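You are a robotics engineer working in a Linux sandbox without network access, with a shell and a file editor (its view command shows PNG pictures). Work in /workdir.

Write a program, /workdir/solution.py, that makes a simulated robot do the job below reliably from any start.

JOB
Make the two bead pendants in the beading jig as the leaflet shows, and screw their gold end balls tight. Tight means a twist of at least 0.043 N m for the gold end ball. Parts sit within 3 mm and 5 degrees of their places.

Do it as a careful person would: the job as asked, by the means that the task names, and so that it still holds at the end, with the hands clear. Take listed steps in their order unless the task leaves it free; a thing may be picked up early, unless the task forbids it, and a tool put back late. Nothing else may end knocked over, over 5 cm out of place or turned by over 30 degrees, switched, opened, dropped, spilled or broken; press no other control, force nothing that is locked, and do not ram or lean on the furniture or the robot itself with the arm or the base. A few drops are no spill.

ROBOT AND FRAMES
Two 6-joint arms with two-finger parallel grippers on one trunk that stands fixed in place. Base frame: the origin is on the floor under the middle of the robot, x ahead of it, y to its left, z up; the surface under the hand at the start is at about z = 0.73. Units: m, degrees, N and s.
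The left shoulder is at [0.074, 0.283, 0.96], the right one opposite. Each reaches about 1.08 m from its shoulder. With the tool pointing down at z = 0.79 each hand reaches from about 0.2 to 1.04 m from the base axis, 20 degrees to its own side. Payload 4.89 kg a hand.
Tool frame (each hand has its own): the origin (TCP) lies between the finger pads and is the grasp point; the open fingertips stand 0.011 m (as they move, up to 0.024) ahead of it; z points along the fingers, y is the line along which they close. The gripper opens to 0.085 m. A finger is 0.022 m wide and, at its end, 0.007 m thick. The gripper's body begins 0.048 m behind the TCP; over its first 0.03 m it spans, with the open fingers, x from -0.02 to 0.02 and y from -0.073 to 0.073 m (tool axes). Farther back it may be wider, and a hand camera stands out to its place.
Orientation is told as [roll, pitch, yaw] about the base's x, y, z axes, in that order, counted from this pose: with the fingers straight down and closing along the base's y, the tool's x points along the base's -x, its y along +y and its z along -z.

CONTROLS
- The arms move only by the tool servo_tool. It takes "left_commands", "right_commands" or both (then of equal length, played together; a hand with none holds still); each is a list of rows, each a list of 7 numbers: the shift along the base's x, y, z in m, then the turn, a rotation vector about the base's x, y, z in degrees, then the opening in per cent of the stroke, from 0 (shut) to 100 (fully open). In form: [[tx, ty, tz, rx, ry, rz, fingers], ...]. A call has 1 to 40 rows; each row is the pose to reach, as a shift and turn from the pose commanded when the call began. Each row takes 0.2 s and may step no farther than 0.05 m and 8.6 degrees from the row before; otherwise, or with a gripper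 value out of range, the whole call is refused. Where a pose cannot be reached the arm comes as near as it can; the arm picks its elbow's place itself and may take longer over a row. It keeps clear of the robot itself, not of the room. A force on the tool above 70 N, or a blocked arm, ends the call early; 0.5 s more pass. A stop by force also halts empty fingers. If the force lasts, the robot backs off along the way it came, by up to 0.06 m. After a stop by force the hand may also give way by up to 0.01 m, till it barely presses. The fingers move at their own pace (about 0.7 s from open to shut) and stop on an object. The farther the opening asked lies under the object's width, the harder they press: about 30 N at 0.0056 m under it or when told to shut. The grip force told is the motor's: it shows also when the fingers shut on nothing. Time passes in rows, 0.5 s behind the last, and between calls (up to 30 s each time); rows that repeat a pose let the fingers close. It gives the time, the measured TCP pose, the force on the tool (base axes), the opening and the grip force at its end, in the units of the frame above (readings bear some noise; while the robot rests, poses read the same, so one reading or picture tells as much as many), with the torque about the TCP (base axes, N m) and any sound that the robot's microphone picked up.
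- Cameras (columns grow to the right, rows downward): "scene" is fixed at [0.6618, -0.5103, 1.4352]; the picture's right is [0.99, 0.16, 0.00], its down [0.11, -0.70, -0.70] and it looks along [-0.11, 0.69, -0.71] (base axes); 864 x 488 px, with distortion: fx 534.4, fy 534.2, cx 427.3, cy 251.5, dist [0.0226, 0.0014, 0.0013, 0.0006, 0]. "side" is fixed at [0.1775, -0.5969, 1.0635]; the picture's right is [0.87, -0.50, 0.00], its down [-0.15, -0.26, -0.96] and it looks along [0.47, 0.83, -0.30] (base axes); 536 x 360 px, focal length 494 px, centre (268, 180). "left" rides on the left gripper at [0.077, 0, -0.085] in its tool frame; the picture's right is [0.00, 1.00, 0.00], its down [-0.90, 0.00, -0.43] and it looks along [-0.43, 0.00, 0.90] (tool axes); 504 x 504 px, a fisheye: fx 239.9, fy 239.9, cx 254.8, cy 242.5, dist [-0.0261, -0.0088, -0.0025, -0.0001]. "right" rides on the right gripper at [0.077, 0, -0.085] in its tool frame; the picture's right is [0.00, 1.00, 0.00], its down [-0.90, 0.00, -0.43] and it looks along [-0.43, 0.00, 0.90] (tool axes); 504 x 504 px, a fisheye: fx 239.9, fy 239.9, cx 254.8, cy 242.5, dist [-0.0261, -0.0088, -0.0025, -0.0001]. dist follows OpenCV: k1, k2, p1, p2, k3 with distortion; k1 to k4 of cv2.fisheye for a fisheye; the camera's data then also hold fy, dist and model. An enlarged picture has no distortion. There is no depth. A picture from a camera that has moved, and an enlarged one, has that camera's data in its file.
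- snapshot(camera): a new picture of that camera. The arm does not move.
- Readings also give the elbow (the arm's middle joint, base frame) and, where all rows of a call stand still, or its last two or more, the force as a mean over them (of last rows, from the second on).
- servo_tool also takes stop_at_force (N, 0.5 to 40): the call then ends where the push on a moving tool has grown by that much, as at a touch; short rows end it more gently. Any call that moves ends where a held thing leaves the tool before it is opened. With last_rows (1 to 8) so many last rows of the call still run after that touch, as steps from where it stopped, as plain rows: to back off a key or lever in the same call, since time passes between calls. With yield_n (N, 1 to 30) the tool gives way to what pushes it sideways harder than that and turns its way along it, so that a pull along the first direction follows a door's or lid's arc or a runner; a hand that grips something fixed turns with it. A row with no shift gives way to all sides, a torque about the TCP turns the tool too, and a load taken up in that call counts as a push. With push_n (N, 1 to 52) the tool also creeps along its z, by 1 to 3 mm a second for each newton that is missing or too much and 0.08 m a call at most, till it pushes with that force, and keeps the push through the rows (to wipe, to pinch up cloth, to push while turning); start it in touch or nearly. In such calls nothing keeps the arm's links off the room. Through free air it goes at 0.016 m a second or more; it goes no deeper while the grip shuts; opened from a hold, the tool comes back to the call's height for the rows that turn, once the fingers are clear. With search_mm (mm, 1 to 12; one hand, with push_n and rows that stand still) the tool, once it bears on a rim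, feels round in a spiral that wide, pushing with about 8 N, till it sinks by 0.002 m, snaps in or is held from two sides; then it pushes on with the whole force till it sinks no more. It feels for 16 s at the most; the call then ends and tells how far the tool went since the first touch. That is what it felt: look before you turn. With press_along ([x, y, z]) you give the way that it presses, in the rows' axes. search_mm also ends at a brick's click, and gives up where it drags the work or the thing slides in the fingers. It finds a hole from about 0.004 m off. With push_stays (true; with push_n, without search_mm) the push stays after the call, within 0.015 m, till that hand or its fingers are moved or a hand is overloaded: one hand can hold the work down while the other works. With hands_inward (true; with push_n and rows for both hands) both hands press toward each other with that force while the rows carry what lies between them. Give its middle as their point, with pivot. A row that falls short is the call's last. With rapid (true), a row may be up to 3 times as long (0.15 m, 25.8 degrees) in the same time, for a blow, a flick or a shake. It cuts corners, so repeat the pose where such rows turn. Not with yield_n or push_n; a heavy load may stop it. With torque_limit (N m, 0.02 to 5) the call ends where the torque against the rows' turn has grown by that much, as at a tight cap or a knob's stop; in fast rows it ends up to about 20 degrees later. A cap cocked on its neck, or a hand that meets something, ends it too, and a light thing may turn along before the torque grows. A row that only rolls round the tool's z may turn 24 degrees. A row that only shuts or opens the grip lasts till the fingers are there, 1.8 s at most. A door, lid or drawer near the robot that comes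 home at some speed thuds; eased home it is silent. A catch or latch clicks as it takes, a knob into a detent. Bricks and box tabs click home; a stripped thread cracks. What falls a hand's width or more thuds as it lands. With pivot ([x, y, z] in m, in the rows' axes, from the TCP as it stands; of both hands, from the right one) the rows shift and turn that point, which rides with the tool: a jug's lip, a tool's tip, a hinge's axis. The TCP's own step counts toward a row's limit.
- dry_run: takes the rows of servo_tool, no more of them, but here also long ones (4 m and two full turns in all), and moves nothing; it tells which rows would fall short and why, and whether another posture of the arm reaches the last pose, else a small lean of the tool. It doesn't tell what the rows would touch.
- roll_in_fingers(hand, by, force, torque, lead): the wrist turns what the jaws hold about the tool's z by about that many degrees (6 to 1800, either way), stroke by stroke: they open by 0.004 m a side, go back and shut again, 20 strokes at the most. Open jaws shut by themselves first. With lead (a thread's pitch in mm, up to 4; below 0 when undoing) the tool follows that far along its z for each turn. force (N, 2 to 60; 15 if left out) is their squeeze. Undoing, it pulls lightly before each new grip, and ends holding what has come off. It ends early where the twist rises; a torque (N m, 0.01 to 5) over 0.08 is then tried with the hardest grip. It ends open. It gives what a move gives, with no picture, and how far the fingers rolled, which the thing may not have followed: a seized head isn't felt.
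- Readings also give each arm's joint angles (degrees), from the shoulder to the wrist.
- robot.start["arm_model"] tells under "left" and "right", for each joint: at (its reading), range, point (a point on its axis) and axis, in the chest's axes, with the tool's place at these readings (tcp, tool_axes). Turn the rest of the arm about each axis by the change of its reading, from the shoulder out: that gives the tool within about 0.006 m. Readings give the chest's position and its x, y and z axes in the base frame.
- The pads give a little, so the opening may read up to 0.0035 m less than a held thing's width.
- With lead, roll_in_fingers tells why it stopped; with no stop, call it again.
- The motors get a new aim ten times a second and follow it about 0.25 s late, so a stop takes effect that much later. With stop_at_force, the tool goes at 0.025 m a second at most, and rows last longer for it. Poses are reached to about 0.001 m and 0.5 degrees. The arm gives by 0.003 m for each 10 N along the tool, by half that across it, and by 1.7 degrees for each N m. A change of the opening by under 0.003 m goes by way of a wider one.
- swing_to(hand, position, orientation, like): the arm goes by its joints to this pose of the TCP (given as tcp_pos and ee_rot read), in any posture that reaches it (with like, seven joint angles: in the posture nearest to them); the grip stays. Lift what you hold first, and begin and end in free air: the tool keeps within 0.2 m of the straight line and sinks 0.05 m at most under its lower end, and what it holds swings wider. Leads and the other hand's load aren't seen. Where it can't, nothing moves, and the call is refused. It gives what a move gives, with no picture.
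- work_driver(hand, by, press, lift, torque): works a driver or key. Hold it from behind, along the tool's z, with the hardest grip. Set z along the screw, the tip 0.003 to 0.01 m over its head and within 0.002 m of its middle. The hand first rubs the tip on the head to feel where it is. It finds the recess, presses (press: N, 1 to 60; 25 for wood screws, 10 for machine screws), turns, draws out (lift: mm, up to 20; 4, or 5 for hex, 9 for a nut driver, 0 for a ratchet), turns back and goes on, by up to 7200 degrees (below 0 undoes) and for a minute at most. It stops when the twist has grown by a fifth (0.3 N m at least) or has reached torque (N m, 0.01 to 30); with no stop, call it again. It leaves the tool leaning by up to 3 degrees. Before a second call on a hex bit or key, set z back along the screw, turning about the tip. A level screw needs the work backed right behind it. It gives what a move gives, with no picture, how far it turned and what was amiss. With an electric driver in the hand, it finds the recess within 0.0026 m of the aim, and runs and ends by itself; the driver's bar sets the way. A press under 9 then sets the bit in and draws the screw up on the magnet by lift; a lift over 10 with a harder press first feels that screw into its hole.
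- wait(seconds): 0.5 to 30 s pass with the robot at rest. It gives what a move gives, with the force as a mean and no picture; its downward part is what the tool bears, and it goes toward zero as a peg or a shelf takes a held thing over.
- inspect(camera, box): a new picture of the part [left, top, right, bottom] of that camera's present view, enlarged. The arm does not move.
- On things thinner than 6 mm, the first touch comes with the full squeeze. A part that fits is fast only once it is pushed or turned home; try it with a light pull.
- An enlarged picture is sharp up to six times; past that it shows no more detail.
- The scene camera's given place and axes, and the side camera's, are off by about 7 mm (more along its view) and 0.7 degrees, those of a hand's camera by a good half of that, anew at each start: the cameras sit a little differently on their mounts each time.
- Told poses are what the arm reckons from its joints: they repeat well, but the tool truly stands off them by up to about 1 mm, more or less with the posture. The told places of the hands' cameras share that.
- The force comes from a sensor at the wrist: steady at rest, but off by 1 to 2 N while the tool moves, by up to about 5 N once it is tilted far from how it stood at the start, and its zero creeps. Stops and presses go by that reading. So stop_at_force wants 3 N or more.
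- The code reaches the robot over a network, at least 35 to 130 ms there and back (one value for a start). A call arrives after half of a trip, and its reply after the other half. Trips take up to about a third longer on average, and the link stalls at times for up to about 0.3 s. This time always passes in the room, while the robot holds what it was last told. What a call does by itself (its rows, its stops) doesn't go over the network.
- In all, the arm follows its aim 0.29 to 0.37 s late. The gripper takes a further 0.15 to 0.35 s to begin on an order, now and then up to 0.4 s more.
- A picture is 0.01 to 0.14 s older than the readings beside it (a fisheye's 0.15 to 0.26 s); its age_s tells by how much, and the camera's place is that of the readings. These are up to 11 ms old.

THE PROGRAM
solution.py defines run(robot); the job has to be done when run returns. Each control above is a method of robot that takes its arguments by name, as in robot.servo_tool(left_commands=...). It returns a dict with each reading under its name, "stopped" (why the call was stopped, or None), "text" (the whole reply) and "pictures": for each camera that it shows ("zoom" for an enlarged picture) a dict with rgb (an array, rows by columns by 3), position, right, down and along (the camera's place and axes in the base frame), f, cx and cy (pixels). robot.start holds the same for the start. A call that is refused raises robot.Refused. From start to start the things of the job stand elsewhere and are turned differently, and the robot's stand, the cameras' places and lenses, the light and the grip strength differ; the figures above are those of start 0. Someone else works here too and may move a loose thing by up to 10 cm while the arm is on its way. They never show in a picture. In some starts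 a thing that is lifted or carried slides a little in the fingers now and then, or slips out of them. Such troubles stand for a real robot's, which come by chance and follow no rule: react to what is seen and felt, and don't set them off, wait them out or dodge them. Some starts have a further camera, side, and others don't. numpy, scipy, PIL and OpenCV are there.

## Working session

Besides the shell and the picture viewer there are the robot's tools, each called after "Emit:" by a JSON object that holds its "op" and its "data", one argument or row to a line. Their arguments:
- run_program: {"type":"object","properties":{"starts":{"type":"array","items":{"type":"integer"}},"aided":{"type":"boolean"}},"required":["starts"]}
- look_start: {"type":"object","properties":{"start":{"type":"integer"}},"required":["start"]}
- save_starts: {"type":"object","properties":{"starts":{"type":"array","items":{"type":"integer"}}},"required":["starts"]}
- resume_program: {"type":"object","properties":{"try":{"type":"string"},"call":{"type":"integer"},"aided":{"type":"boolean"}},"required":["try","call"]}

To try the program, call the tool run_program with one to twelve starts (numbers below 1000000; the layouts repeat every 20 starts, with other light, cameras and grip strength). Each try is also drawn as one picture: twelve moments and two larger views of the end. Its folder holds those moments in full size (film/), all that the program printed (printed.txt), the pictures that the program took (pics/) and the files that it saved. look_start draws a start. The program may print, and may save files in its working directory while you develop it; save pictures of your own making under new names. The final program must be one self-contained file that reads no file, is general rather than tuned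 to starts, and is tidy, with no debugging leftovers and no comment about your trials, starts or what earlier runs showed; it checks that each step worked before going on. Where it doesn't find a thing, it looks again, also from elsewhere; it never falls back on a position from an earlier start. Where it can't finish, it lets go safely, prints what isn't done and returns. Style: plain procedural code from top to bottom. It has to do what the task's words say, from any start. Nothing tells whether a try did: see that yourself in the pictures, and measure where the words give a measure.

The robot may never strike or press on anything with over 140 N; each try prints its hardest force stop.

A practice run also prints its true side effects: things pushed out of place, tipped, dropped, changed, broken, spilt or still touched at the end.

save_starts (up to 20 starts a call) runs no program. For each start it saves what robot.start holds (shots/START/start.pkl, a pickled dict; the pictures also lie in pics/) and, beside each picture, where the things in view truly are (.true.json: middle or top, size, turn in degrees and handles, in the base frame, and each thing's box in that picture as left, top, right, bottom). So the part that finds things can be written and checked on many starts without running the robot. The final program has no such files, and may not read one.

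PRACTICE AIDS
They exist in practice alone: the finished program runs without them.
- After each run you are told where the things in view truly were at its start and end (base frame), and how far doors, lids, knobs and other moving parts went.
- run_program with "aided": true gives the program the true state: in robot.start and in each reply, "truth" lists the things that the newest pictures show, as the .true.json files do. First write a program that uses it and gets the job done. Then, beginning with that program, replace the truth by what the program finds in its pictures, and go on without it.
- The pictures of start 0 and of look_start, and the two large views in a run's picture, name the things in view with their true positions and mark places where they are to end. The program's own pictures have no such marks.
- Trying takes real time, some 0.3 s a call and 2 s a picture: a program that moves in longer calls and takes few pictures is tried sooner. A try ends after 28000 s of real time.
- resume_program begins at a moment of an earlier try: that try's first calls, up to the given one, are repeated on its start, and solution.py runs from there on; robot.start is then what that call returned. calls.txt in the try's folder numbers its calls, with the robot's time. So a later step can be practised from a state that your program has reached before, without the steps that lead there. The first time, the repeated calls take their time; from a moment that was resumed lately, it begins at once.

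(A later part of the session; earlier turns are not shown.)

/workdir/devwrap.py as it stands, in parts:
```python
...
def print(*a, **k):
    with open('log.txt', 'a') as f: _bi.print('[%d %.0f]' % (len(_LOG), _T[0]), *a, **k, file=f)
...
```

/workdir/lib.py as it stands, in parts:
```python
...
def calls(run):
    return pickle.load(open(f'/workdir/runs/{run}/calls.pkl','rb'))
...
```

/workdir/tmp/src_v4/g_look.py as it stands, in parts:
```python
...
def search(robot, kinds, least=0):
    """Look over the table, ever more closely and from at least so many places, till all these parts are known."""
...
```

View /workdir/runs/041_start105/film.png

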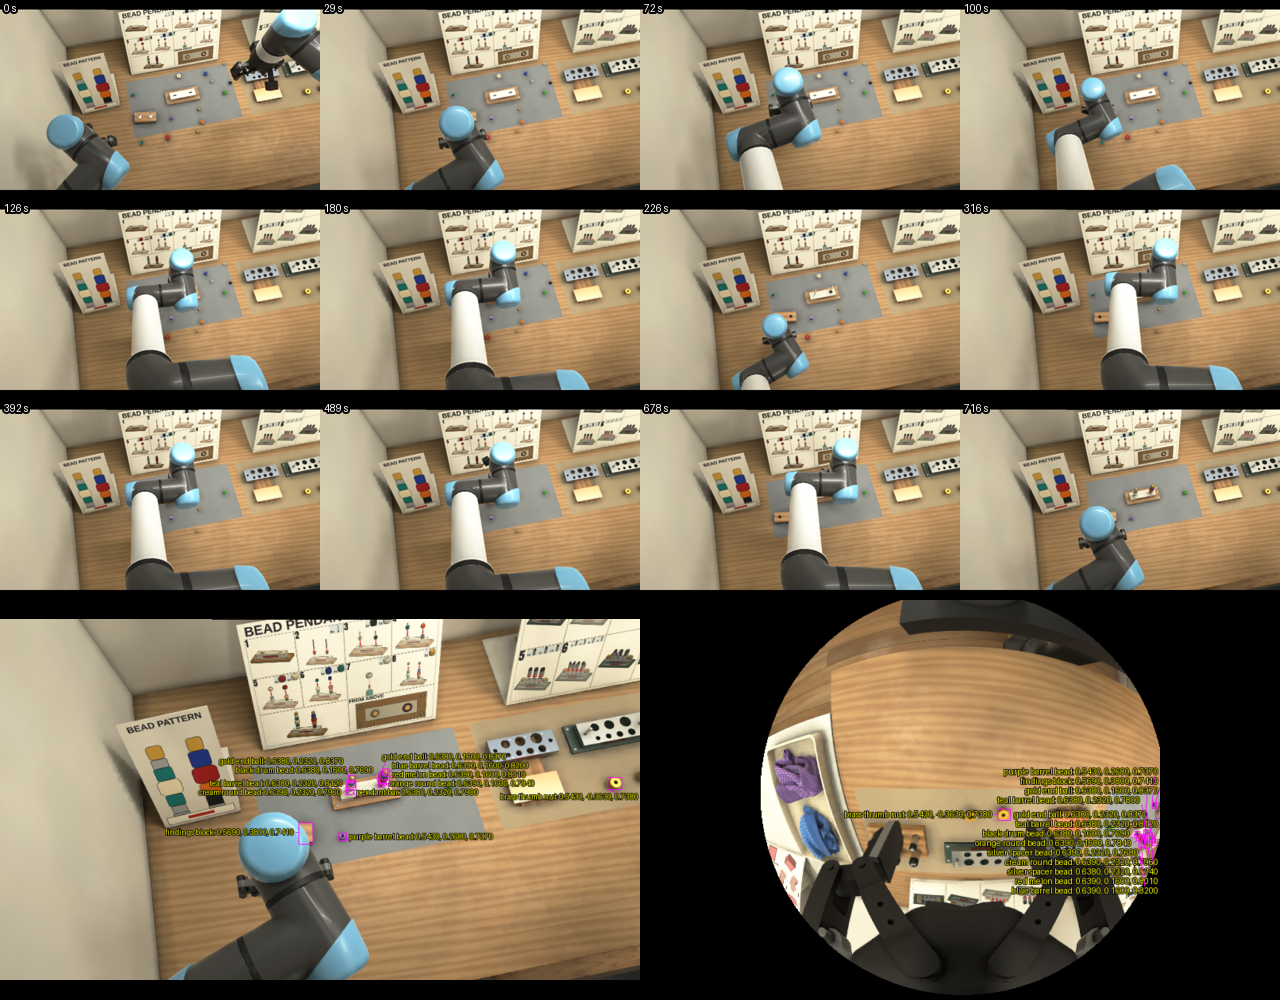

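```bash
cd /workdir && python3 - <<'EOF'
import glob,re
for d in sorted(glob.glob('runs/041_*')):
    s=''.join({'servo_tool':'m','snapshot':'S','inspect':'i','wait':'w'}[l.split()[-1]] for l in open(d+'/calls.txt'))
    s=re.sub(r'(m*w+)+m*','W',s)
    s=re.sub(r'm{2,}',lambda m:str(len(m[0])),s)
    print(d[9:],s.count('S'),s[s.index('S',s.index('S',s.index('S')+1)+1):].replace('S',' S'))
EOF
```

```text
start102 17  Siiiiiiiiiiiim Siiiiiiiiiim Siiim Simi3i2i2i5imi3i2i2i5imi S2i3i2i6imi S2i3i2i6imi Si2i3i2i6imi Sii2i3i2i6imi S2i3i2i6imi S2i3i2i6imi S2i3i2i6imi S2i3i2i6imi S2i3i2i6imi S2i3i2iWimi Sii2i3i2iWim
start103 17  Siiiiiiiiiiiim Siiiiiiiiiim Siiiim Siiimi3i2i2i5imi3i2i2i5imi Si2i3i2i6imi S2i3i2i6imi Sii2i3i2i6imi Si2i3i2i6imi S2i3i2i6imi S2i3i2i6imi S2i3i2i6imi Si2i3i2i6imi S2i3i2i6imi S2i3i2iWimi S2i3i2iWim
start104 19  Siiiiiiiiiiiim Siiiiiiiiim Sim Smi3i2i2i5imi3i2i2i5imi S2i3i2i6imi Siiii2i3i2i6imi S2i3i2i6imi S2i3i2i6imi S2i3i2i6imi S2im Siiiiimi Siii2i3i2i6imi S2i3i2i6imi S2i3i2i6imi S2i3i2i6imi S2i3i2iWimi S2i3i2iWim
start105 18  Siiiiiiiiiiiim Siiiiiiiiiim Siim Siiiimi3i3im Siiiiiiiiiimimi3i2i2i4i4i5imi3i2i2i4i4i5imi S2i3i2i6imi Si2i3i2i6imi S2i3i2i6imi S2i3i2i6imi Si2i3i2i6imi S2i3i2i6imi S2i3i2i6imi S2i3i2i6imi S2i3i2i6imi S2i3i2iWimi S2i3i2iWim
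start106 18  Siiiiiiiiiiiim Siiiiiiiiiim Siim Siiimi3i2i2i5imi3i2i2i4i5imi S2i3i2i6imi S2i3i2i6imi Si2i3i2i6imi S2i3i2i6imi S2i3i2i6imi S2i3i2i6imimi S2i3i2i6imi S2i3i2i6imi S2i3i2i6imi S2i3i2i6imi S2i3i2iWimi Si2i3i2iWim
start107 17  Siiiiiiiiiiim Siiiiiiiiiim Siiiim Siiiimi3i2i2i5imi3i2i2i5imi S2i3i2i6imi S2i3i2i6imi S2i3i2i6imi Si2i3i2i6imi S2i3i2i6imi Siii2i3i2i6imi S2i3i2i6i2i S2i3i2i6i2i S2i3i2i6imi S2i3i2iWimi Sii2i3i2iWim
start108 17  Siiiiiiiiiiiim Siiiiiiiiiim Siiim Simi3i2i2i5imi3i2i2i5imi S2i3i2i6imi S2i3i2i6imi S2i3i2i6imi S2i3i2i6imi Siii2i3i2i6imi Si2i3i2i6imi S2i3i2i6imi Siii2i3i2i6imi Si2i3i2i6imi S2i3i2iWimi S2i3i2iWim
start109 19  Siiiiiiiiiiiim Siiiiiiiiiim Siiiiim Simi3i2i2i5imi3i2i2i5imi Sii2i3i2i6imi S2i3i2i6imi S2im Simi Si2i3i2i6imi S2i3i2i6imi S2i3i2i6imi S2i3i2i6imi S2i3i2i6imi S2i3i2i6imi S2i3i2i6imi S2i3i2iWimi S2i3i2iWim
start110 17  Siiiiiiiiiiiim Siiiiiiiiim Siim Simi3i2i2i5imi3i2i2i5imi S2i3i2i6imi S2i3i2i6imi S2i3i2i6imi S2i3i2i6imi S2i3i2i6imi S2i3i2i6imi S2i3i2i6imi S2i3i2i6imi S2i3i2i6imi S2i3i2iWimi S2i3i2iWim
start91 19  Siiiiiiiiiiim Siiiiiiiiiim Siim Smi3i2i2i5imi3i2i2i5imim Simim Sii2imimi S2i3i2i6imi S2i3i2i6imi S2i3i2i6imi S2i3i2i6imi S2i3i2i6imi Si2i3i2i6imi Si2i3i2i6imi Si2i3i2i6imi Si2i3i2i6imi S2i3i2iWimi S2i3i2iWim
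start92 17  Siiiiiiiiiiiim Siiiiiiiiiim Siiim Siiimi3i2i2i5imi3i2i2i5imi Si2i3i2i6imi Siii2i3i2i6imi S2i3i2i6imi S2i3i2i6imi S2i3i2i6imi S2i3i2i6imi S2i3i2i6imi S2i3i2i6imi S2i3i2i6imi S2i3i2iWimi S2i3i2iWim
start93 17  Siiiiiiiiiiim Siiiiiiiiiim Siiim Siimi3i2i2i4i4i4i4i5imi3i2i2i4i4i5imi S2i3i2i6imi S2i3i2i6imi S2i3i2i6imi S2i3i2i6imi S2i3i2i6imi S2i3i2i6imi S2i3i2i6imi S2i3i2i6imi S2i3i2i6imi Si2i3i2iWimi S2i3i2iWim
```

```bash
cd /workdir && python3 - <<'EOF'
import glob,re,os,cv2,numpy as np
def seq(d): return ''.join({'servo_tool':'m','snapshot':'S','inspect':'i','wait':'w'}[l.split()[-1]] for l in open(d+'/calls.txt'))
def pics(d): return {int(os.path.basename(f).split('_')[0]):f for f in glob.glob(d+'/pics/*.png') if not os.path.basename(f).startswith('000_')}
rows=[]
for d,pat,off,n in (('runs/041_start105','mimmmimmmimS',0,6),('runs/041_start106','immmmmmimimiS',0,6)):
    s=seq(d); k=s.index(pat); L=open(d+'/calls.txt').read().split('\n')
    print(d,[l for l in L[k:k+len(pat)+1]])
    P=pics(d); ks=sorted(P); idx=[i for i,c in enumerate(s) if c in 'iS']
    assert len(ks)==len(idx),(len(ks),len(idx))
    first=[j for j,i in enumerate(idx) if i>=k][0]
    sel=list(range(first,first+4))
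    if '105' in d:
        k2=s.index('mimimmmi',k+len(pat)); f2=[j for j,i in enumerate(idx) if i>=k2][0]; sel+=[f2,f2+2]
    else: sel+=[first+4,first+5]
    ims=[]
    for j in sel:
        im=cv2.resize(cv2.imread(P[ks[j]]),(260,260)); cv2.putText(im,str(idx[j]+1),(5,20),0,0.7,(0,0,255),2); ims.append(im)
    rows.append(np.hstack(ims))
cv2.imwrite('tmp/m.png',np.vstack(rows))
EOF
```

```text
runs/041_start105 ['64 75.1 s servo_tool', '65 75.2 s inspect', '66 77.0 s servo_tool', '67 79.6 s servo_tool', '68 80.9 s servo_tool', '69 80.9 s inspect', '70 82.2 s servo_tool', '71 84.3 s servo_tool', '72 86.1 s servo_tool', '73 86.2 s inspect', '74 89.3 s servo_tool', '75 89.3 s snapshot', '76 89.6 s inspect']
runs/041_start106 ['217 307.1 s inspect', '218 310.8 s servo_tool', '219 315.8 s servo_tool', '220 317.2 s servo_tool', '221 319.1 s servo_tool', '222 320.5 s servo_tool', '223 323.4 s servo_tool', '224 323.5 s inspect', '225 326.4 s servo_tool', '226 326.6 s inspect', '227 329.5 s servo_tool', '228 329.6 s inspect', '229 330.1 s snapshot', '230 333.0 s servo_tool']
```

View /workdir/tmp/m.png

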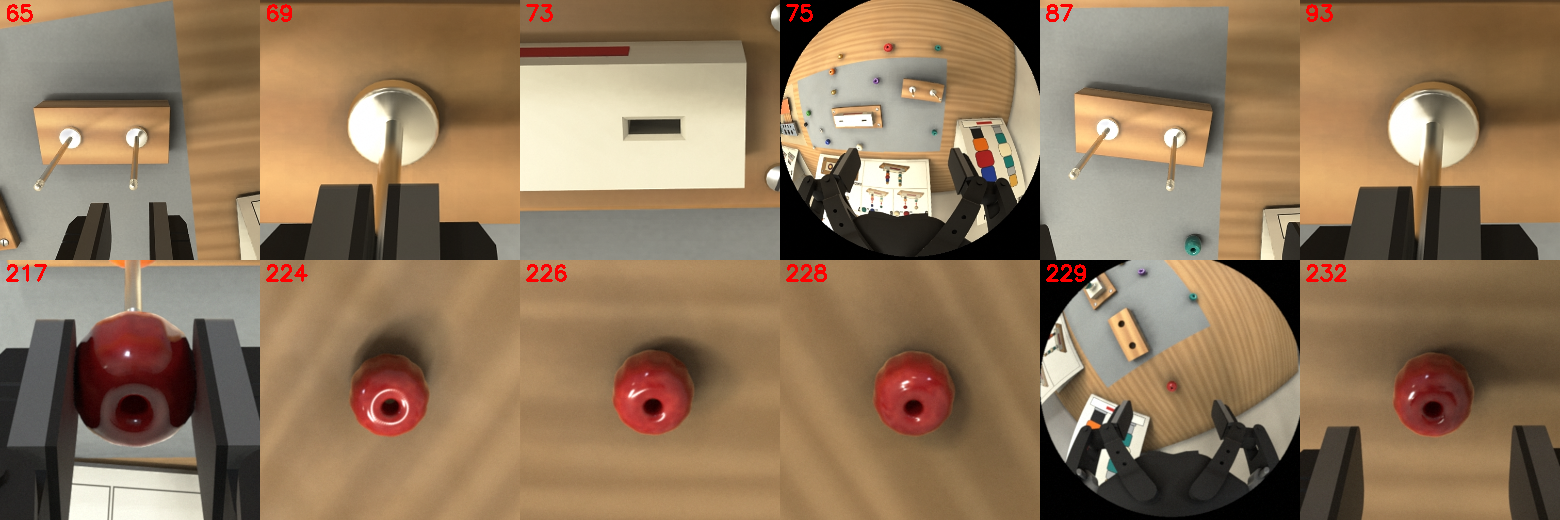

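Emit:
{"op": "run_program", "data": {
  "starts": [115,116,117,118,119,120,121,134,135,137,138,139]
}}

```text
start 115: the program ran to its end; ended at 673 s after 429 calls; force stops 0; side effects: none; picture: runs/042_start115/film.png
truly, at the start (base frame, m): pendant bar middle [0.822, 0.284, 0.783], turned -116.0 degrees; silver spacer bead middle [0.577, 0.007, 0.735], turned 151.0 degrees; teal barrel bead middle [0.561, 0.302, 0.737], turned 82.0 degrees; cream round bead middle [0.542, 0.049, 0.739], turned 123.0 degrees; teal barrel bead middle [0.618, 0.274, 0.737], turned 113.0 degrees; silver spacer bead middle [0.548, -0.048, 0.735], turned 106.0 degrees; pendant bar middle [0.801, 0.24, 0.783], turned -116.0 degrees; black drum bead middle [0.813, 0.048, 0.736], turned 18.0 degrees; orange round bead middle [0.636, 0.233, 0.738], turned -160.0 degrees; red melon bead middle [0.453, 0.129, 0.739], turned 179.0 degrees; blue barrel bead middle [0.786, -0.025, 0.739], turned 80.0 degrees; gold end ball middle [0.753, 0.365, 0.737], turned 156.0 degrees; gold end ball middle [0.653, -0.011, 0.737], turned -52.0 degrees; purple barrel bead middle [0.643, 0.168, 0.737], turned -90.0 degrees; green round bead middle [0.713, -0.099, 0.738], turned -90.0 degrees; copper sheet middle [0.668, -0.283, 0.747], turned -90.0 degrees
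truly, at the end (base frame, m): pendant bar middle [0.738, 0.133, 0.79], turned -94.0 degrees; silver spacer bead middle [0.738, 0.132, 0.824], turned 153.0 degrees; teal barrel bead middle [0.738, 0.132, 0.78], turned 78.0 degrees; cream round bead middle [0.739, 0.132, 0.796], turned 118.0 degrees; teal barrel bead middle [0.738, 0.133, 0.812], turned 109.0 degrees; silver spacer bead middle [0.738, 0.133, 0.768], turned 108.0 degrees; pendant bar middle [0.738, 0.06, 0.79], turned -94.0 degrees; black drum bead middle [0.738, 0.06, 0.769], turned -7.0 degrees; orange round bead middle [0.738, 0.06, 0.784], turned -134.0 degrees; red melon bead middle [0.738, 0.06, 0.801], turned 175.0 degrees; blue barrel bead middle [0.738, 0.06, 0.82], turned 75.0 degrees; gold end ball middle [0.738, 0.133, 0.837], turned 153.0 degrees; gold end ball middle [0.738, 0.06, 0.837], turned -56.0 degrees; brass thumb nut middle [0.643, -0.463, 0.738], turned -90.0 degrees; copper sheet middle [0.668, -0.283, 0.747], turned -90.0 degrees; purple barrel bead middle [0.643, 0.168, 0.737], turned -90.0 degrees
Both pendants are made and their end balls are tight.

start 116: the program ran to its end; ended at 703 s after 432 calls; force stops 0; side effects: none; picture: runs/042_start116/film.png
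truly, at the start (base frame, m): pendant bar middle [0.612, 0.276, 0.783], turned -84.0 degrees; silver spacer bead middle [0.783, -0.189, 0.735], turned -50.0 degrees; teal barrel bead middle [0.687, 0.264, 0.737], turned 5.0 degrees; cream round bead middle [0.519, -0.043, 0.739], turned 10.0 degrees; teal barrel bead middle [0.443, 0.026, 0.737], turned 18.0 degrees; silver spacer bead middle [0.52, -0.131, 0.735], turned 12.0 degrees; pendant bar middle [0.617, 0.228, 0.783], turned -84.0 degrees; black drum bead middle [0.567, 0.026, 0.736], turned 37.0 degrees; orange round bead middle [0.508, 0.13, 0.738], turned 91.0 degrees; red melon bead middle [0.684, 0.218, 0.739], turned 157.0 degrees; blue barrel bead middle [0.661, -0.047, 0.739], turned 56.0 degrees; gold end ball middle [0.591, -0.032, 0.737], turned -98.0 degrees; gold end ball middle [0.534, 0.066, 0.737], turned 145.0 degrees; green round bead middle [0.613, -0.099, 0.738], turned -90.0 degrees; copper sheet middle [0.568, -0.283, 0.747], turned -90.0 degrees; plate rest middle [0.618, -0.283, 0.738], turned -90.0 degrees
truly, at the end (base frame, m): pendant bar middle [0.638, 0.06, 0.79], turned -94.0 degrees; silver spacer bead middle [0.638, 0.132, 0.768], turned -55.0 degrees; teal barrel bead middle [0.638, 0.132, 0.812], turned 2.0 degrees; cream round bead middle [0.638, 0.132, 0.796], turned 7.0 degrees; teal barrel bead middle [0.638, 0.132, 0.78], turned 15.0 degrees; silver spacer bead middle [0.638, 0.132, 0.824], turned 9.0 degrees; pendant bar middle [0.638, 0.132, 0.79], turned -94.0 degrees; black drum bead middle [0.638, 0.061, 0.769], turned 33.0 degrees; orange round bead middle [0.638, 0.06, 0.784], turned 87.0 degrees; red melon bead middle [0.638, 0.061, 0.801], turned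 111.0 degrees; blue barrel bead middle [0.638, 0.06, 0.82], turned 52.0 degrees; gold end ball middle [0.638, 0.132, 0.837], turned -102.0 degrees; gold end ball middle [0.638, 0.06, 0.837], turned 142.0 degrees; brass thumb nut middle [0.543, -0.463, 0.738], turned -90.0 degrees; copper sheet middle [0.568, -0.283, 0.747], turned -90.0 degrees; findings block middle [0.614, 0.252, 0.741], turned -84.0 degrees
Both pendants are made and their end balls are tight.

start 117: the program ran to its end; ended at 702 s after 440 calls; force stops 0; side effects: none; picture: runs/042_start117/film.png
truly, at the start (base frame, m): pendant bar middle [0.732, 0.299, 0.783], turned -95.0 degrees; silver spacer bead middle [0.587, -0.058, 0.735], turned -35.0 degrees; teal barrel bead middle [0.596, 0.301, 0.737], turned -154.0 degrees; cream round bead middle [0.581, 0.059, 0.739], turned -142.0 degrees; teal barrel bead middle [0.493, 0.258, 0.737], turned 158.0 degrees; silver spacer bead middle [0.488, -0.008, 0.735], turned -43.0 degrees; pendant bar middle [0.728, 0.251, 0.783], turned -95.0 degrees; black drum bead middle [0.7, 0.019, 0.736], turned -7.0 degrees; orange round bead middle [0.599, 0.356, 0.738], turned 128.0 degrees; red melon bead middle [0.672, 0.376, 0.739], turned 173.0 degrees; blue barrel bead middle [0.644, 0.061, 0.739], turned -148.0 degrees; gold end ball middle [0.552, 0.329, 0.737], turned -54.0 degrees; gold end ball middle [0.713, 0.091, 0.737], turned 31.0 degrees; purple barrel bead middle [0.543, 0.268, 0.737], turned -90.0 degrees; bead pattern card middle [0.733, 0.544, 0.856], turned -60.0 degrees; green round bead middle [0.613, 0.001, 0.738], turned -90.0 degrees
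truly, at the end (base frame, m): pendant bar middle [0.638, 0.232, 0.79], turned -94.0 degrees; silver spacer bead middle [0.638, 0.232, 0.824], turned -37.0 degrees; teal barrel bead middle [0.638, 0.232, 0.812], turned -117.0 degrees; cream round bead middle [0.639, 0.232, 0.796], turned -146.0 degrees; teal barrel bead middle [0.638, 0.232, 0.78], turned 154.0 degrees; silver spacer bead middle [0.638, 0.232, 0.768], turned -46.0 degrees; pendant bar middle [0.638, 0.16, 0.79], turned -94.0 degrees; black drum bead middle [0.638, 0.161, 0.769], turned -11.0 degrees; orange round bead middle [0.637, 0.161, 0.784], turned 107.0 degrees; red melon bead middle [0.638, 0.16, 0.801], turned 162.0 degrees; blue barrel bead middle [0.638, 0.161, 0.82], turned -152.0 degrees; gold end ball middle [0.638, 0.16, 0.837], turned -58.0 degrees; gold end ball middle [0.638, 0.232, 0.837], turned 27.0 degrees; brass thumb nut middle [0.543, -0.363, 0.738], turned -90.0 degrees; purple barrel bead middle [0.543, 0.268, 0.737], turned -90.0 degrees; sixteen millimetre punch middle [0.604, -0.559, 0.765], turned -90.0 degrees
Both pendants are made and their end balls are tight.

start 118: the program ran to its end; ended at 760 s after 458 calls; force stops 0; side effects: none; picture: runs/042_start118/film.png
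truly, at the start (base frame, m): pendant bar middle [0.782, 0.316, 0.783], turned -95.0 degrees; silver spacer bead middle [0.59, 0.024, 0.735], turned -68.0 degrees; teal barrel bead middle [0.516, 0.189, 0.737], turned 116.0 degrees; cream round bead middle [0.66, -0.08, 0.739], turned -144.0 degrees; teal barrel bead middle [0.671, 0.31, 0.737], turned 157.0 degrees; silver spacer bead middle [0.786, 0.089, 0.735], turned 35.0 degrees; pendant bar middle [0.778, 0.268, 0.783], turned -95.0 degrees; black drum bead middle [0.601, -0.155, 0.736], turned 103.0 degrees; orange round bead middle [0.713, 0.367, 0.738], turned 64.0 degrees; red melon bead middle [0.583, 0.374, 0.739], turned 155.0 degrees; blue barrel bead middle [0.815, -0.1, 0.739], turned -5.0 degrees; gold end ball middle [0.721, 0.438, 0.737], turned -2.0 degrees; gold end ball middle [0.643, 0.021, 0.737], turned 154.0 degrees; green round bead middle [0.713, -0.099, 0.738], turned -90.0 degrees; purple barrel bead middle [0.643, 0.168, 0.737], turned -90.0 degrees; copper sheet middle [0.668, -0.283, 0.747], turned -90.0 degrees
truly, at the end (base frame, m): pendant bar middle [0.738, 0.132, 0.79], turned -94.0 degrees; silver spacer bead middle [0.738, 0.132, 0.768], turned -69.0 degrees; teal barrel bead middle [0.738, 0.133, 0.78], turned 112.0 degrees; cream round bead middle [0.738, 0.132, 0.796], turned -148.0 degrees; teal barrel bead middle [0.738, 0.133, 0.812], turned 155.0 degrees; silver spacer bead middle [0.738, 0.133, 0.824], turned 31.0 degrees; pendant bar middle [0.738, 0.06, 0.79], turned -94.0 degrees; black drum bead middle [0.738, 0.06, 0.769], turned 100.0 degrees; orange round bead middle [0.738, 0.061, 0.784], turned 61.0 degrees; red melon bead middle [0.738, 0.06, 0.801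], turned 152.0 degrees; blue barrel bead middle [0.738, 0.061, 0.82], turned -9.0 degrees; gold end ball middle [0.738, 0.132, 0.837], turned -6.0 degrees; gold end ball middle [0.738, 0.06, 0.837], turned 157.0 degrees; brass thumb nut middle [0.643, -0.463, 0.738], turned -90.0 degrees; copper sheet middle [0.668, -0.283, 0.747], turned -90.0 degrees; purple barrel bead middle [0.643, 0.168, 0.737], turned -90.0 degrees
Both pendants are made and their end balls are tight.

start 119: the program ran to its end; ended at 722 s after 431 calls; force stops 0; side effects: none; picture: runs/042_start119/film.png
truly, at the start (base frame, m): pendant bar middle [0.739, 0.272, 0.783], turned -92.0 degrees; silver spacer bead middle [0.538, -0.131, 0.735], turned -69.0 degrees; teal barrel bead middle [0.805, 0.289, 0.737], turned 43.0 degrees; cream round bead middle [0.813, 0.194, 0.739], turned 171.0 degrees; teal barrel bead middle [0.566, 0.182, 0.737], turned -129.0 degrees; silver spacer bead middle [0.51, -0.094, 0.735], turned 54.0 degrees; pendant bar middle [0.738, 0.224, 0.783], turned -92.0 degrees; black drum bead middle [0.837, -0.038, 0.736], turned 157.0 degrees; orange round bead middle [0.623, 0.09, 0.738], turned 162.0 degrees; red melon bead middle [0.621, 0.33, 0.739], turned 110.0 degrees; blue barrel bead middle [0.817, -0.143, 0.739], turned -121.0 degrees; gold end ball middle [0.673, 0.248, 0.737], turned 76.0 degrees; gold end ball middle [0.585, 0.068, 0.737], turned -18.0 degrees; green round bead middle [0.713, -0.099, 0.738], turned -90.0 degrees; copper sheet middle [0.668, -0.283, 0.747], turned -90.0 degrees; plate rest middle [0.718, -0.283, 0.738], turned -90.0 degrees
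truly, at the end (base frame, m): pendant bar middle [0.738, 0.133, 0.79], turned -94.0 degrees; silver spacer bead middle [0.738, 0.133, 0.824], turned -72.0 degrees; teal barrel bead middle [0.738, 0.132, 0.812], turned 40.0 degrees; cream round bead middle [0.738, 0.133, 0.796], turned 167.0 degrees; teal barrel bead middle [0.738, 0.133, 0.78], turned -111.0 degrees; silver spacer bead middle [0.738, 0.133, 0.768], turned 62.0 degrees; pendant bar middle [0.738, 0.061, 0.79], turned -94.0 degrees; black drum bead middle [0.738, 0.061, 0.769], turned 152.0 degrees; orange round bead middle [0.738, 0.06, 0.784], turned 156.0 degrees; red melon bead middle [0.738, 0.06, 0.801], turned 106.0 degrees; blue barrel bead middle [0.738, 0.061, 0.82], turned -125.0 degrees; gold end ball middle [0.738, 0.133, 0.837], turned 72.0 degrees; gold end ball middle [0.738, 0.061, 0.837], turned -23.0 degrees; brass thumb nut middle [0.643, -0.463, 0.738], turned -90.0 degrees; copper sheet middle [0.668, -0.283, 0.747], turned -90.0 degrees; purple barrel bead middle [0.643, 0.168, 0.737], turned -90.0 degrees
Both pendants are made and their end balls are tight.

start 120: the program ran to its end; ended at 709 s after 423 calls; force stops 0; side effects: none; picture: runs/042_start120/film.png
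truly, at the start (base frame, m): pendant bar middle [0.568, 0.293, 0.783], turned -68.0 degrees; silver spacer bead middle [0.476, -0.187, 0.735], turned -58.0 degrees; teal barrel bead middle [0.503, 0.104, 0.737], turned -83.0 degrees; cream round bead middle [0.685, -0.174, 0.739], turned -122.0 degrees; teal barrel bead middle [0.741, -0.01, 0.737], turned 67.0 degrees; silver spacer bead middle [0.525, -0.137, 0.735], turned -70.0 degrees; pendant bar middle [0.586, 0.248, 0.783], turned -68.0 degrees; black drum bead middle [0.549, -0.068, 0.736], turned -148.0 degrees; orange round bead middle [0.707, 0.177, 0.738], turned -69.0 degrees; red melon bead middle [0.66, 0.317, 0.739], turned 92.0 degrees; blue barrel bead middle [0.67, -0.044, 0.739], turned 106.0 degrees; gold end ball middle [0.549, 0.119, 0.737], turned -76.0 degrees; gold end ball middle [0.453, -0.105, 0.737], turned 60.0 degrees; green round bead middle [0.613, -0.099, 0.738], turned -90.0 degrees; findings block middle [0.577, 0.27, 0.741], turned -68.0 degrees; purple barrel bead middle [0.543, 0.168, 0.737], turned -90.0 degrees
truly, at the end (base frame, m): pendant bar middle [0.638, 0.06, 0.79], turned -94.0 degrees; silver spacer bead middle [0.638, 0.132, 0.824], turned -64.0 degrees; teal barrel bead middle [0.638, 0.132, 0.78], turned -88.0 degrees; cream round bead middle [0.638, 0.132, 0.796], turned -127.0 degrees; teal barrel bead middle [0.638, 0.132, 0.812], turned 63.0 degrees; silver spacer bead middle [0.639, 0.133, 0.768], turned -74.0 degrees; pendant bar middle [0.638, 0.133, 0.79], turned -94.0 degrees; black drum bead middle [0.638, 0.06, 0.769], turned -153.0 degrees; orange round bead middle [0.638, 0.06, 0.784], turned -74.0 degrees; red melon bead middle [0.638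, 0.061, 0.801], turned 88.0 degrees; blue barrel bead middle [0.638, 0.06, 0.82], turned 103.0 degrees; gold end ball middle [0.638, 0.06, 0.837], turned -73.0 degrees; gold end ball middle [0.638, 0.133, 0.837], turned 65.0 degrees; brass thumb nut middle [0.543, -0.463, 0.738], turned -90.0 degrees; findings block middle [0.577, 0.27, 0.741], turned -68.0 degrees; copper sheet middle [0.568, -0.283, 0.747], turned -90.0 degrees
Both pendants are made and their end balls are tight.

start 121: the program ran to its end; ended at 721 s after 432 calls; force stops 0; side effects: none; picture: runs/042_start121/film.png
truly, at the start (base frame, m): pendant bar middle [0.684, 0.339, 0.783], turned -103.0 degrees; silver spacer bead middle [0.555, 0.05, 0.735], turned 33.0 degrees; teal barrel bead middle [0.631, 0.219, 0.737], turned 61.0 degrees; cream round bead middle [0.538, -0.03, 0.739], turned -143.0 degrees; teal barrel bead middle [0.403, 0.234, 0.737], turned -13.0 degrees; silver spacer bead middle [0.506, 0.059, 0.735], turned -74.0 degrees; pendant bar middle [0.673, 0.292, 0.783], turned -103.0 degrees; black drum bead middle [0.567, -0.179, 0.736], turned -130.0 degrees; orange round bead middle [0.513, 0.016, 0.738], turned 10.0 degrees; red melon bead middle [0.479, -0.038, 0.739], turned -165.0 degrees; blue barrel bead middle [0.639, -0.158, 0.739], turned -127.0 degrees; gold end ball middle [0.614, -0.037, 0.737], turned -92.0 degrees; gold end ball middle [0.592, 0.153, 0.737], turned -88.0 degrees; green round bead middle [0.613, -0.099, 0.738], turned -90.0 degrees; findings block middle [0.678, 0.315, 0.741], turned -103.0 degrees; copper sheet middle [0.568, -0.283, 0.747], turned -90.0 degrees
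truly, at the end (base frame, m): pendant bar middle [0.638, 0.133, 0.79], turned -94.0 degrees; silver spacer bead middle [0.638, 0.133, 0.824], turned 28.0 degrees; teal barrel bead middle [0.638, 0.133, 0.78], turned 87.0 degrees; cream round bead middle [0.638, 0.132, 0.796], turned -147.0 degrees; teal barrel bead middle [0.638, 0.133, 0.812], turned -18.0 degrees; silver spacer bead middle [0.638, 0.133, 0.768], turned -27.0 degrees; pendant bar middle [0.638, 0.06, 0.79], turned -94.0 degrees; black drum bead middle [0.637, 0.06, 0.769], turned -133.0 degrees; orange round bead middle [0.638, 0.061, 0.784], turned 18.0 degrees; red melon bead middle [0.638, 0.061, 0.801], turned -168.0 degrees; blue barrel bead middle [0.638, 0.06, 0.82], turned -130.0 degrees; gold end ball middle [0.638, 0.133, 0.837], turned -95.0 degrees; gold end ball middle [0.638, 0.06, 0.837], turned -95.0 degrees; brass thumb nut middle [0.543, -0.463, 0.738], turned -90.0 degrees; copper sheet middle [0.568, -0.283, 0.747], turned -90.0 degrees; purple barrel bead middle [0.543, 0.168, 0.737], turned -90.0 degrees
Both pendants are made and their end balls are tight.

start 134: the program ran to its end; ended at 758 s after 451 calls; force stops 0; side effects: none; picture: runs/042_start134/film.png
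truly, at the start (base frame, m): pendant bar middle [0.81, 0.28, 0.783], turned -104.0 degrees; silver spacer bead middle [0.843, -0.03, 0.735], turned 88.0 degrees; teal barrel bead middle [0.778, 0.427, 0.737], turned -170.0 degrees; cream round bead middle [0.658, -0.057, 0.739], turned 83.0 degrees; teal barrel bead middle [0.634, 0.12, 0.737], turned -19.0 degrees; silver spacer bead middle [0.799, -0.082, 0.735], turned 142.0 degrees; pendant bar middle [0.799, 0.233, 0.783], turned -104.0 degrees; black drum bead middle [0.833, -0.193, 0.736], turned -87.0 degrees; orange round bead middle [0.671, 0.275, 0.738], turned -83.0 degrees; red melon bead middle [0.593, 0.333, 0.739], turned 122.0 degrees; blue barrel bead middle [0.837, 0.083, 0.739], turned 130.0 degrees; gold end ball middle [0.662, 0.203, 0.737], turned -36.0 degrees; gold end ball middle [0.684, -0.146, 0.737], turned 37.0 degrees; green round bead middle [0.713, -0.099, 0.738], turned -90.0 degrees; copper sheet middle [0.668, -0.283, 0.747], turned -90.0 degrees; plate rest middle [0.718, -0.283, 0.738], turned -90.0 degrees
truly, at the end (base frame, m): pendant bar middle [0.738, 0.132, 0.79], turned -94.0 degrees; silver spacer bead middle [0.738, 0.132, 0.824], turned 84.0 degrees; teal barrel bead middle [0.738, 0.133, 0.812], turned -169.0 degrees; cream round bead middle [0.738, 0.132, 0.796], turned 80.0 degrees; teal barrel bead middle [0.739, 0.132, 0.78], turned -24.0 degrees; silver spacer bead middle [0.738, 0.132, 0.768], turned 128.0 degrees; pendant bar middle [0.738, 0.06, 0.79], turned -94.0 degrees; black drum bead middle [0.737, 0.06, 0.769], turned -92.0 degrees; orange round bead middle [0.739, 0.06, 0.784], turned -86.0 degrees; red melon bead middle [0.739, 0.06, 0.801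], turned 117.0 degrees; blue barrel bead middle [0.738, 0.06, 0.82], turned 86.0 degrees; gold end ball middle [0.738, 0.06, 0.837], turned -69.0 degrees; gold end ball middle [0.738, 0.132, 0.837], turned 33.0 degrees; brass thumb nut middle [0.643, -0.463, 0.738], turned -90.0 degrees; copper sheet middle [0.668, -0.283, 0.747], turned -90.0 degrees; purple barrel bead middle [0.643, 0.168, 0.737], turned -90.0 degrees
Both pendants are made and their end balls are tight.

start 135: the program ran to its end; ended at 694 s after 429 calls; force stops 0; side effects: none; picture: runs/042_start135/film.png
truly, at the start (base frame, m): pendant bar middle [0.822, 0.284, 0.783], turned -116.0 degrees; silver spacer bead middle [0.577, 0.007, 0.735], turned 151.0 degrees; teal barrel bead middle [0.561, 0.302, 0.737], turned 82.0 degrees; cream round bead middle [0.542, 0.049, 0.739], turned 123.0 degrees; teal barrel bead middle [0.618, 0.274, 0.737], turned 113.0 degrees; silver spacer bead middle [0.548, -0.048, 0.735], turned 106.0 degrees; pendant bar middle [0.801, 0.24, 0.783], turned -116.0 degrees; black drum bead middle [0.813, 0.048, 0.736], turned 18.0 degrees; orange round bead middle [0.636, 0.233, 0.738], turned -160.0 degrees; red melon bead middle [0.453, 0.129, 0.739], turned 179.0 degrees; blue barrel bead middle [0.786, -0.025, 0.739], turned 80.0 degrees; gold end ball middle [0.753, 0.365, 0.737], turned 156.0 degrees; gold end ball middle [0.653, -0.011, 0.737], turned -52.0 degrees; green round bead middle [0.713, -0.099, 0.738], turned -90.0 degrees; copper sheet middle [0.668, -0.283, 0.747], turned -90.0 degrees; purple barrel bead middle [0.643, 0.168, 0.737], turned -90.0 degrees
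truly, at the end (base frame, m): pendant bar middle [0.738, 0.133, 0.79], turned -94.0 degrees; silver spacer bead middle [0.739, 0.132, 0.824], turned 148.0 degrees; teal barrel bead middle [0.738, 0.133, 0.78], turned 78.0 degrees; cream round bead middle [0.739, 0.132, 0.796], turned 119.0 degrees; teal barrel bead middle [0.738, 0.133, 0.812], turned 110.0 degrees; silver spacer bead middle [0.738, 0.133, 0.768], turned 104.0 degrees; pendant bar middle [0.738, 0.06, 0.79], turned -94.0 degrees; black drum bead middle [0.738, 0.06, 0.769], turned -7.0 degrees; orange round bead middle [0.738, 0.06, 0.784], turned -111.0 degrees; red melon bead middle [0.738, 0.061, 0.801], turned 174.0 degrees; blue barrel bead middle [0.738, 0.06, 0.82], turned 75.0 degrees; gold end ball middle [0.738, 0.133, 0.837], turned 153.0 degrees; gold end ball middle [0.738, 0.06, 0.837], turned -56.0 degrees; brass thumb nut middle [0.643, -0.463, 0.738], turned -90.0 degrees; copper sheet middle [0.668, -0.283, 0.747], turned -90.0 degrees; purple barrel bead middle [0.643, 0.168, 0.737], turned -90.0 degrees
Both pendants are made and their end balls are tight.

start 137: the program ran to its end; ended at 703 s after 430 calls; force stops 0; side effects: none; picture: runs/042_start137/film.png
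truly, at the start (base frame, m): pendant bar middle [0.732, 0.299, 0.783], turned -95.0 degrees; silver spacer bead middle [0.587, -0.058, 0.735], turned -35.0 degrees; teal barrel bead middle [0.596, 0.301, 0.737], turned -154.0 degrees; cream round bead middle [0.581, 0.059, 0.739], turned -142.0 degrees; teal barrel bead middle [0.493, 0.258, 0.737], turned 158.0 degrees; silver spacer bead middle [0.488, -0.008, 0.735], turned -43.0 degrees; pendant bar middle [0.728, 0.251, 0.783], turned -95.0 degrees; black drum bead middle [0.7, 0.019, 0.736], turned -7.0 degrees; orange round bead middle [0.599, 0.356, 0.738], turned 128.0 degrees; red melon bead middle [0.672, 0.376, 0.739], turned 173.0 degrees; blue barrel bead middle [0.644, 0.061, 0.739], turned -148.0 degrees; gold end ball middle [0.552, 0.329, 0.737], turned -54.0 degrees; gold end ball middle [0.713, 0.091, 0.737], turned 31.0 degrees; bead pattern card middle [0.733, 0.544, 0.856], turned -60.0 degrees; copper sheet middle [0.568, -0.183, 0.747], turned -90.0 degrees; green round bead middle [0.613, 0.001, 0.738], turned -90.0 degrees
truly, at the end (base frame, m): pendant bar middle [0.638, 0.233, 0.79], turned -94.0 degrees; silver spacer bead middle [0.638, 0.233, 0.824], turned -37.0 degrees; teal barrel bead middle [0.639, 0.233, 0.812], turned -117.0 degrees; cream round bead middle [0.639, 0.233, 0.796], turned -146.0 degrees; teal barrel bead middle [0.639, 0.233, 0.78], turned 154.0 degrees; silver spacer bead middle [0.638, 0.233, 0.768], turned -47.0 degrees; pendant bar middle [0.638, 0.161, 0.79], turned -94.0 degrees; black drum bead middle [0.638, 0.161, 0.769], turned -12.0 degrees; orange round bead middle [0.638, 0.161, 0.784], turned 123.0 degrees; red melon bead middle [0.639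, 0.161, 0.801], turned 169.0 degrees; blue barrel bead middle [0.639, 0.161, 0.82], turned -153.0 degrees; gold end ball middle [0.638, 0.161, 0.837], turned -55.0 degrees; gold end ball middle [0.638, 0.233, 0.837], turned 26.0 degrees; brass thumb nut middle [0.543, -0.363, 0.738], turned -90.0 degrees; purple barrel bead middle [0.543, 0.268, 0.737], turned -90.0 degrees; sixteen millimetre punch middle [0.604, -0.559, 0.765], turned -90.0 degrees
Both pendants are made and their end balls are tight.

start 138: the program ran to its end; ended at 760 s after 463 calls; force stops 0; side effects: none; picture: runs/042_start138/film.png
truly, at the start (base frame, m): pendant bar middle [0.782, 0.316, 0.783], turned -95.0 degrees; silver spacer bead middle [0.59, 0.024, 0.735], turned -68.0 degrees; teal barrel bead middle [0.516, 0.189, 0.737], turned 116.0 degrees; cream round bead middle [0.66, -0.08, 0.739], turned -144.0 degrees; teal barrel bead middle [0.671, 0.31, 0.737], turned 157.0 degrees; silver spacer bead middle [0.786, 0.089, 0.735], turned 35.0 degrees; pendant bar middle [0.778, 0.268, 0.783], turned -95.0 degrees; black drum bead middle [0.601, -0.155, 0.736], turned 103.0 degrees; orange round bead middle [0.713, 0.367, 0.738], turned 64.0 degrees; red melon bead middle [0.583, 0.374, 0.739], turned 155.0 degrees; blue barrel bead middle [0.815, -0.1, 0.739], turned -5.0 degrees; gold end ball middle [0.721, 0.438, 0.737], turned -2.0 degrees; gold end ball middle [0.643, 0.021, 0.737], turned 154.0 degrees; purple barrel bead middle [0.643, 0.168, 0.737], turned -90.0 degrees; green round bead middle [0.713, -0.099, 0.738], turned -90.0 degrees; copper sheet middle [0.668, -0.283, 0.747], turned -90.0 degrees
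truly, at the end (base frame, m): pendant bar middle [0.738, 0.132, 0.79], turned -94.0 degrees; silver spacer bead middle [0.738, 0.133, 0.768], turned -116.0 degrees; teal barrel bead middle [0.737, 0.132, 0.78], turned 111.0 degrees; cream round bead middle [0.738, 0.132, 0.796], turned -148.0 degrees; teal barrel bead middle [0.738, 0.133, 0.812], turned 154.0 degrees; silver spacer bead middle [0.737, 0.132, 0.824], turned 31.0 degrees; pendant bar middle [0.738, 0.061, 0.79], turned -94.0 degrees; black drum bead middle [0.738, 0.06, 0.769], turned 100.0 degrees; orange round bead middle [0.739, 0.061, 0.784], turned 62.0 degrees; red melon bead middle [0.738, 0.061, 0.801], turned 152.0 degrees; blue barrel bead middle [0.738, 0.061, 0.82], turned -10.0 degrees; gold end ball middle [0.738, 0.132, 0.837], turned -2.0 degrees; gold end ball middle [0.738, 0.061, 0.837], turned 159.0 degrees; brass thumb nut middle [0.643, -0.463, 0.738], turned -90.0 degrees; copper sheet middle [0.668, -0.283, 0.747], turned -90.0 degrees; purple barrel bead middle [0.643, 0.168, 0.737], turned -90.0 degrees
Both pendants are made and their end balls are tight.

start 139: the program ran to its end; ended at 724 s after 437 calls; force stops 0; side effects: none; picture: runs/042_start139/film.png
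truly, at the start (base frame, m): pendant bar middle [0.739, 0.272, 0.783], turned -92.0 degrees; silver spacer bead middle [0.538, -0.131, 0.735], turned -69.0 degrees; teal barrel bead middle [0.805, 0.289, 0.737], turned 43.0 degrees; cream round bead middle [0.813, 0.194, 0.739], turned 171.0 degrees; teal barrel bead middle [0.566, 0.182, 0.737], turned -129.0 degrees; silver spacer bead middle [0.51, -0.094, 0.735], turned 54.0 degrees; pendant bar middle [0.738, 0.224, 0.783], turned -92.0 degrees; black drum bead middle [0.837, -0.038, 0.736], turned 157.0 degrees; orange round bead middle [0.623, 0.09, 0.738], turned 162.0 degrees; red melon bead middle [0.621, 0.33, 0.739], turned 110.0 degrees; blue barrel bead middle [0.817, -0.143, 0.739], turned -121.0 degrees; gold end ball middle [0.673, 0.248, 0.737], turned 76.0 degrees; gold end ball middle [0.585, 0.068, 0.737], turned -18.0 degrees; green round bead middle [0.713, -0.099, 0.738], turned -90.0 degrees; findings block middle [0.739, 0.248, 0.741], turned -92.0 degrees; purple barrel bead middle [0.643, 0.168, 0.737], turned -90.0 degrees
truly, at the end (base frame, m): pendant bar middle [0.738, 0.133, 0.79], turned -94.0 degrees; silver spacer bead middle [0.738, 0.132, 0.768], turned -63.0 degrees; teal barrel bead middle [0.738, 0.132, 0.812], turned 40.0 degrees; cream round bead middle [0.738, 0.132, 0.796], turned 167.0 degrees; teal barrel bead middle [0.738, 0.132, 0.78], turned -132.0 degrees; silver spacer bead middle [0.738, 0.132, 0.824], turned 51.0 degrees; pendant bar middle [0.738, 0.06, 0.79], turned -94.0 degrees; black drum bead middle [0.737, 0.061, 0.769], turned 153.0 degrees; orange round bead middle [0.738, 0.061, 0.784], turned 157.0 degrees; red melon bead middle [0.738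, 0.061, 0.801], turned 107.0 degrees; blue barrel bead middle [0.738, 0.061, 0.82], turned -124.0 degrees; gold end ball middle [0.738, 0.133, 0.837], turned 72.0 degrees; gold end ball middle [0.738, 0.06, 0.837], turned -22.0 degrees; brass thumb nut middle [0.643, -0.463, 0.738], turned -90.0 degrees; copper sheet middle [0.668, -0.283, 0.747], turned -90.0 degrees; purple barrel bead middle [0.643, 0.168, 0.737], turned -90.0 degrees
Both pendants are made and their end balls are tight.
```

```bash
cd /workdir && cmp solution.py tmp/final_v4.py && cmp solution.py runs/042_start139/solution.py && echo same && python3 - <<'EOF'
import glob,re
for d in sorted(glob.glob('runs/042_*')):
    s=''.join({'servo_tool':'m','snapshot':'S','inspect':'i','wait':'w'}[l.split()[-1]] for l in open(d+'/calls.txt'))
    s=re.sub(r'(m*w+)+m*','W',s)
    s=re.sub(r'm{2,}',lambda m:str(len(m[0])),s)
    s=re.sub(r'Si*',' S',s[s.index('S',s.index('S',s.index('S')+1)+1):])
    print(d[9:],s.replace(' S2i3i2i6imi',' .'))
EOF
```

```text
same
start115  Sm Sm Sm Smi3i2i2i5imi3i2i2i5imi . . . . . . . . . S2i3i2iWimi S2i3i2iWim
start116  Sm Sm Sm Smi3i2i2i5imi3i2i2i5i2i S2i3i2i6i2i . . . . . . . . S2i3i2iWimi S2i3i2iWim
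start117  Sm Sm Sm Smi3i2i2i5imi3i2i5i3i2i2i5imi . . . . . . . . . S2i3i2iWimi S2i3i2iWim
start118  Sm Sm Sm Smi3i2i2i5imi3i2i2i5imi S2i5 Smi . . . . . . S2i3i2i6i2i S2i3i2i6i2i .11i S2i3i2iWimi S2i3i2iWim
start119  Sm Sm Sm Smi3i2i2i5imi3i2i2i5imi S2i3i2i6i2i S2i3i2i6i2i . . . . S2i3i2i6i2i S2i3i2i6i2i . S2i3i2iWimi S2i3i2iWim
start120  Sm Sm Sm Smi3i2i2i5imi3i2i2i5imi . . . . . . . . . S2i3i2iWimi S2i3i2iWim
start121  Sm Sm Sm Smi3i2i2i5imi3i2i2i5imi . . . . . . . . . S2i3i2iWimi11i S2i3i2iWim
start134  Sm Sm Sm Smi3i2i2i5imi3i2i2i5i2i S2i2 S2i . S2i3i2i6i2i11i . . . . . S2i3i2i6i2i S2i3i2i6i2i S2i3i2iWimi S2i3i2iWim
start135  Sm Sm Sm Smi3i2i2i5imi3i2i2i5imi . . . . . . . . . S2i3i2iWimi S2i3i2iWim
start137  Sm Sm Sm Smi3i2i2i5imi3i2i2i5imi . . . . . . . . . S2i3i2iWimi S2i3i2iWim
start138  Sm Sm Sm Smi3i2i2i5imi3i2i2i5imi S2im Smi . . . . . . S2i3i2i6i2i S2i3i2i6i2i .11i S2i3i2iWimi S2i3i2iWim
start139  Sm Sm Sm Smi3i2i2i5imi3i2i2i5imi S2i3i2i6i2i S2i3i2i6i2i . . . . S2i3i2i6i2i S2i3i2i6i2i . S2i3i2iWimi S2i3i2iWim
```

```bash
cd /workdir && python3 - <<'EOF'
import glob,re,os,cv2,numpy as np
def seq(d): return ''.join({'servo_tool':'m','snapshot':'S','inspect':'i','wait':'w'}[l.split()[-1]] for l in open(d+'/calls.txt'))
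def pics(d): return {int(os.path.basename(f).split('_')[0]):f for f in glob.glob(d+'/pics/*.png') if not os.path.basename(f).startswith('000_')}
ims=[]
for d,pat,offs in (('042_start117',r'immmimm(i)mmmmmimmmi',(-1,0)),('042_start118',r'Si*mm(i)mmmmmS',(0,1)),('042_start134',r'Si*mm(i)mmS',(0,)),('042_start138',r'Si*mm(i)mS',(0,)),
               ('041_start104',r'Si*mm(i)mS',(0,)),('041_start109',r'Si*mm(i)mS',(0,)),('041_start91',r'mmmmmim(i)mS',(0,3))):
    d='runs/'+d; s=seq(d); k=re.search(pat,s).start(1)
    P=pics(d); ks=sorted(P); idx=[i for i,c in enumerate(s) if c in 'iS']
    for o in offs:
        j=idx.index(k)+o
        im=cv2.resize(cv2.imread(P[ks[j]]),(280,280)); cv2.putText(im,'%s call %d'%(d[14:],idx[j]+1),(5,20),0,0.7,(0,0,255),2); ims.append(im)
cv2.imwrite('tmp/m.png',np.vstack([np.hstack(ims[:5]),np.hstack(ims[5:10])]))
EOF
```

```text
(no output)
```

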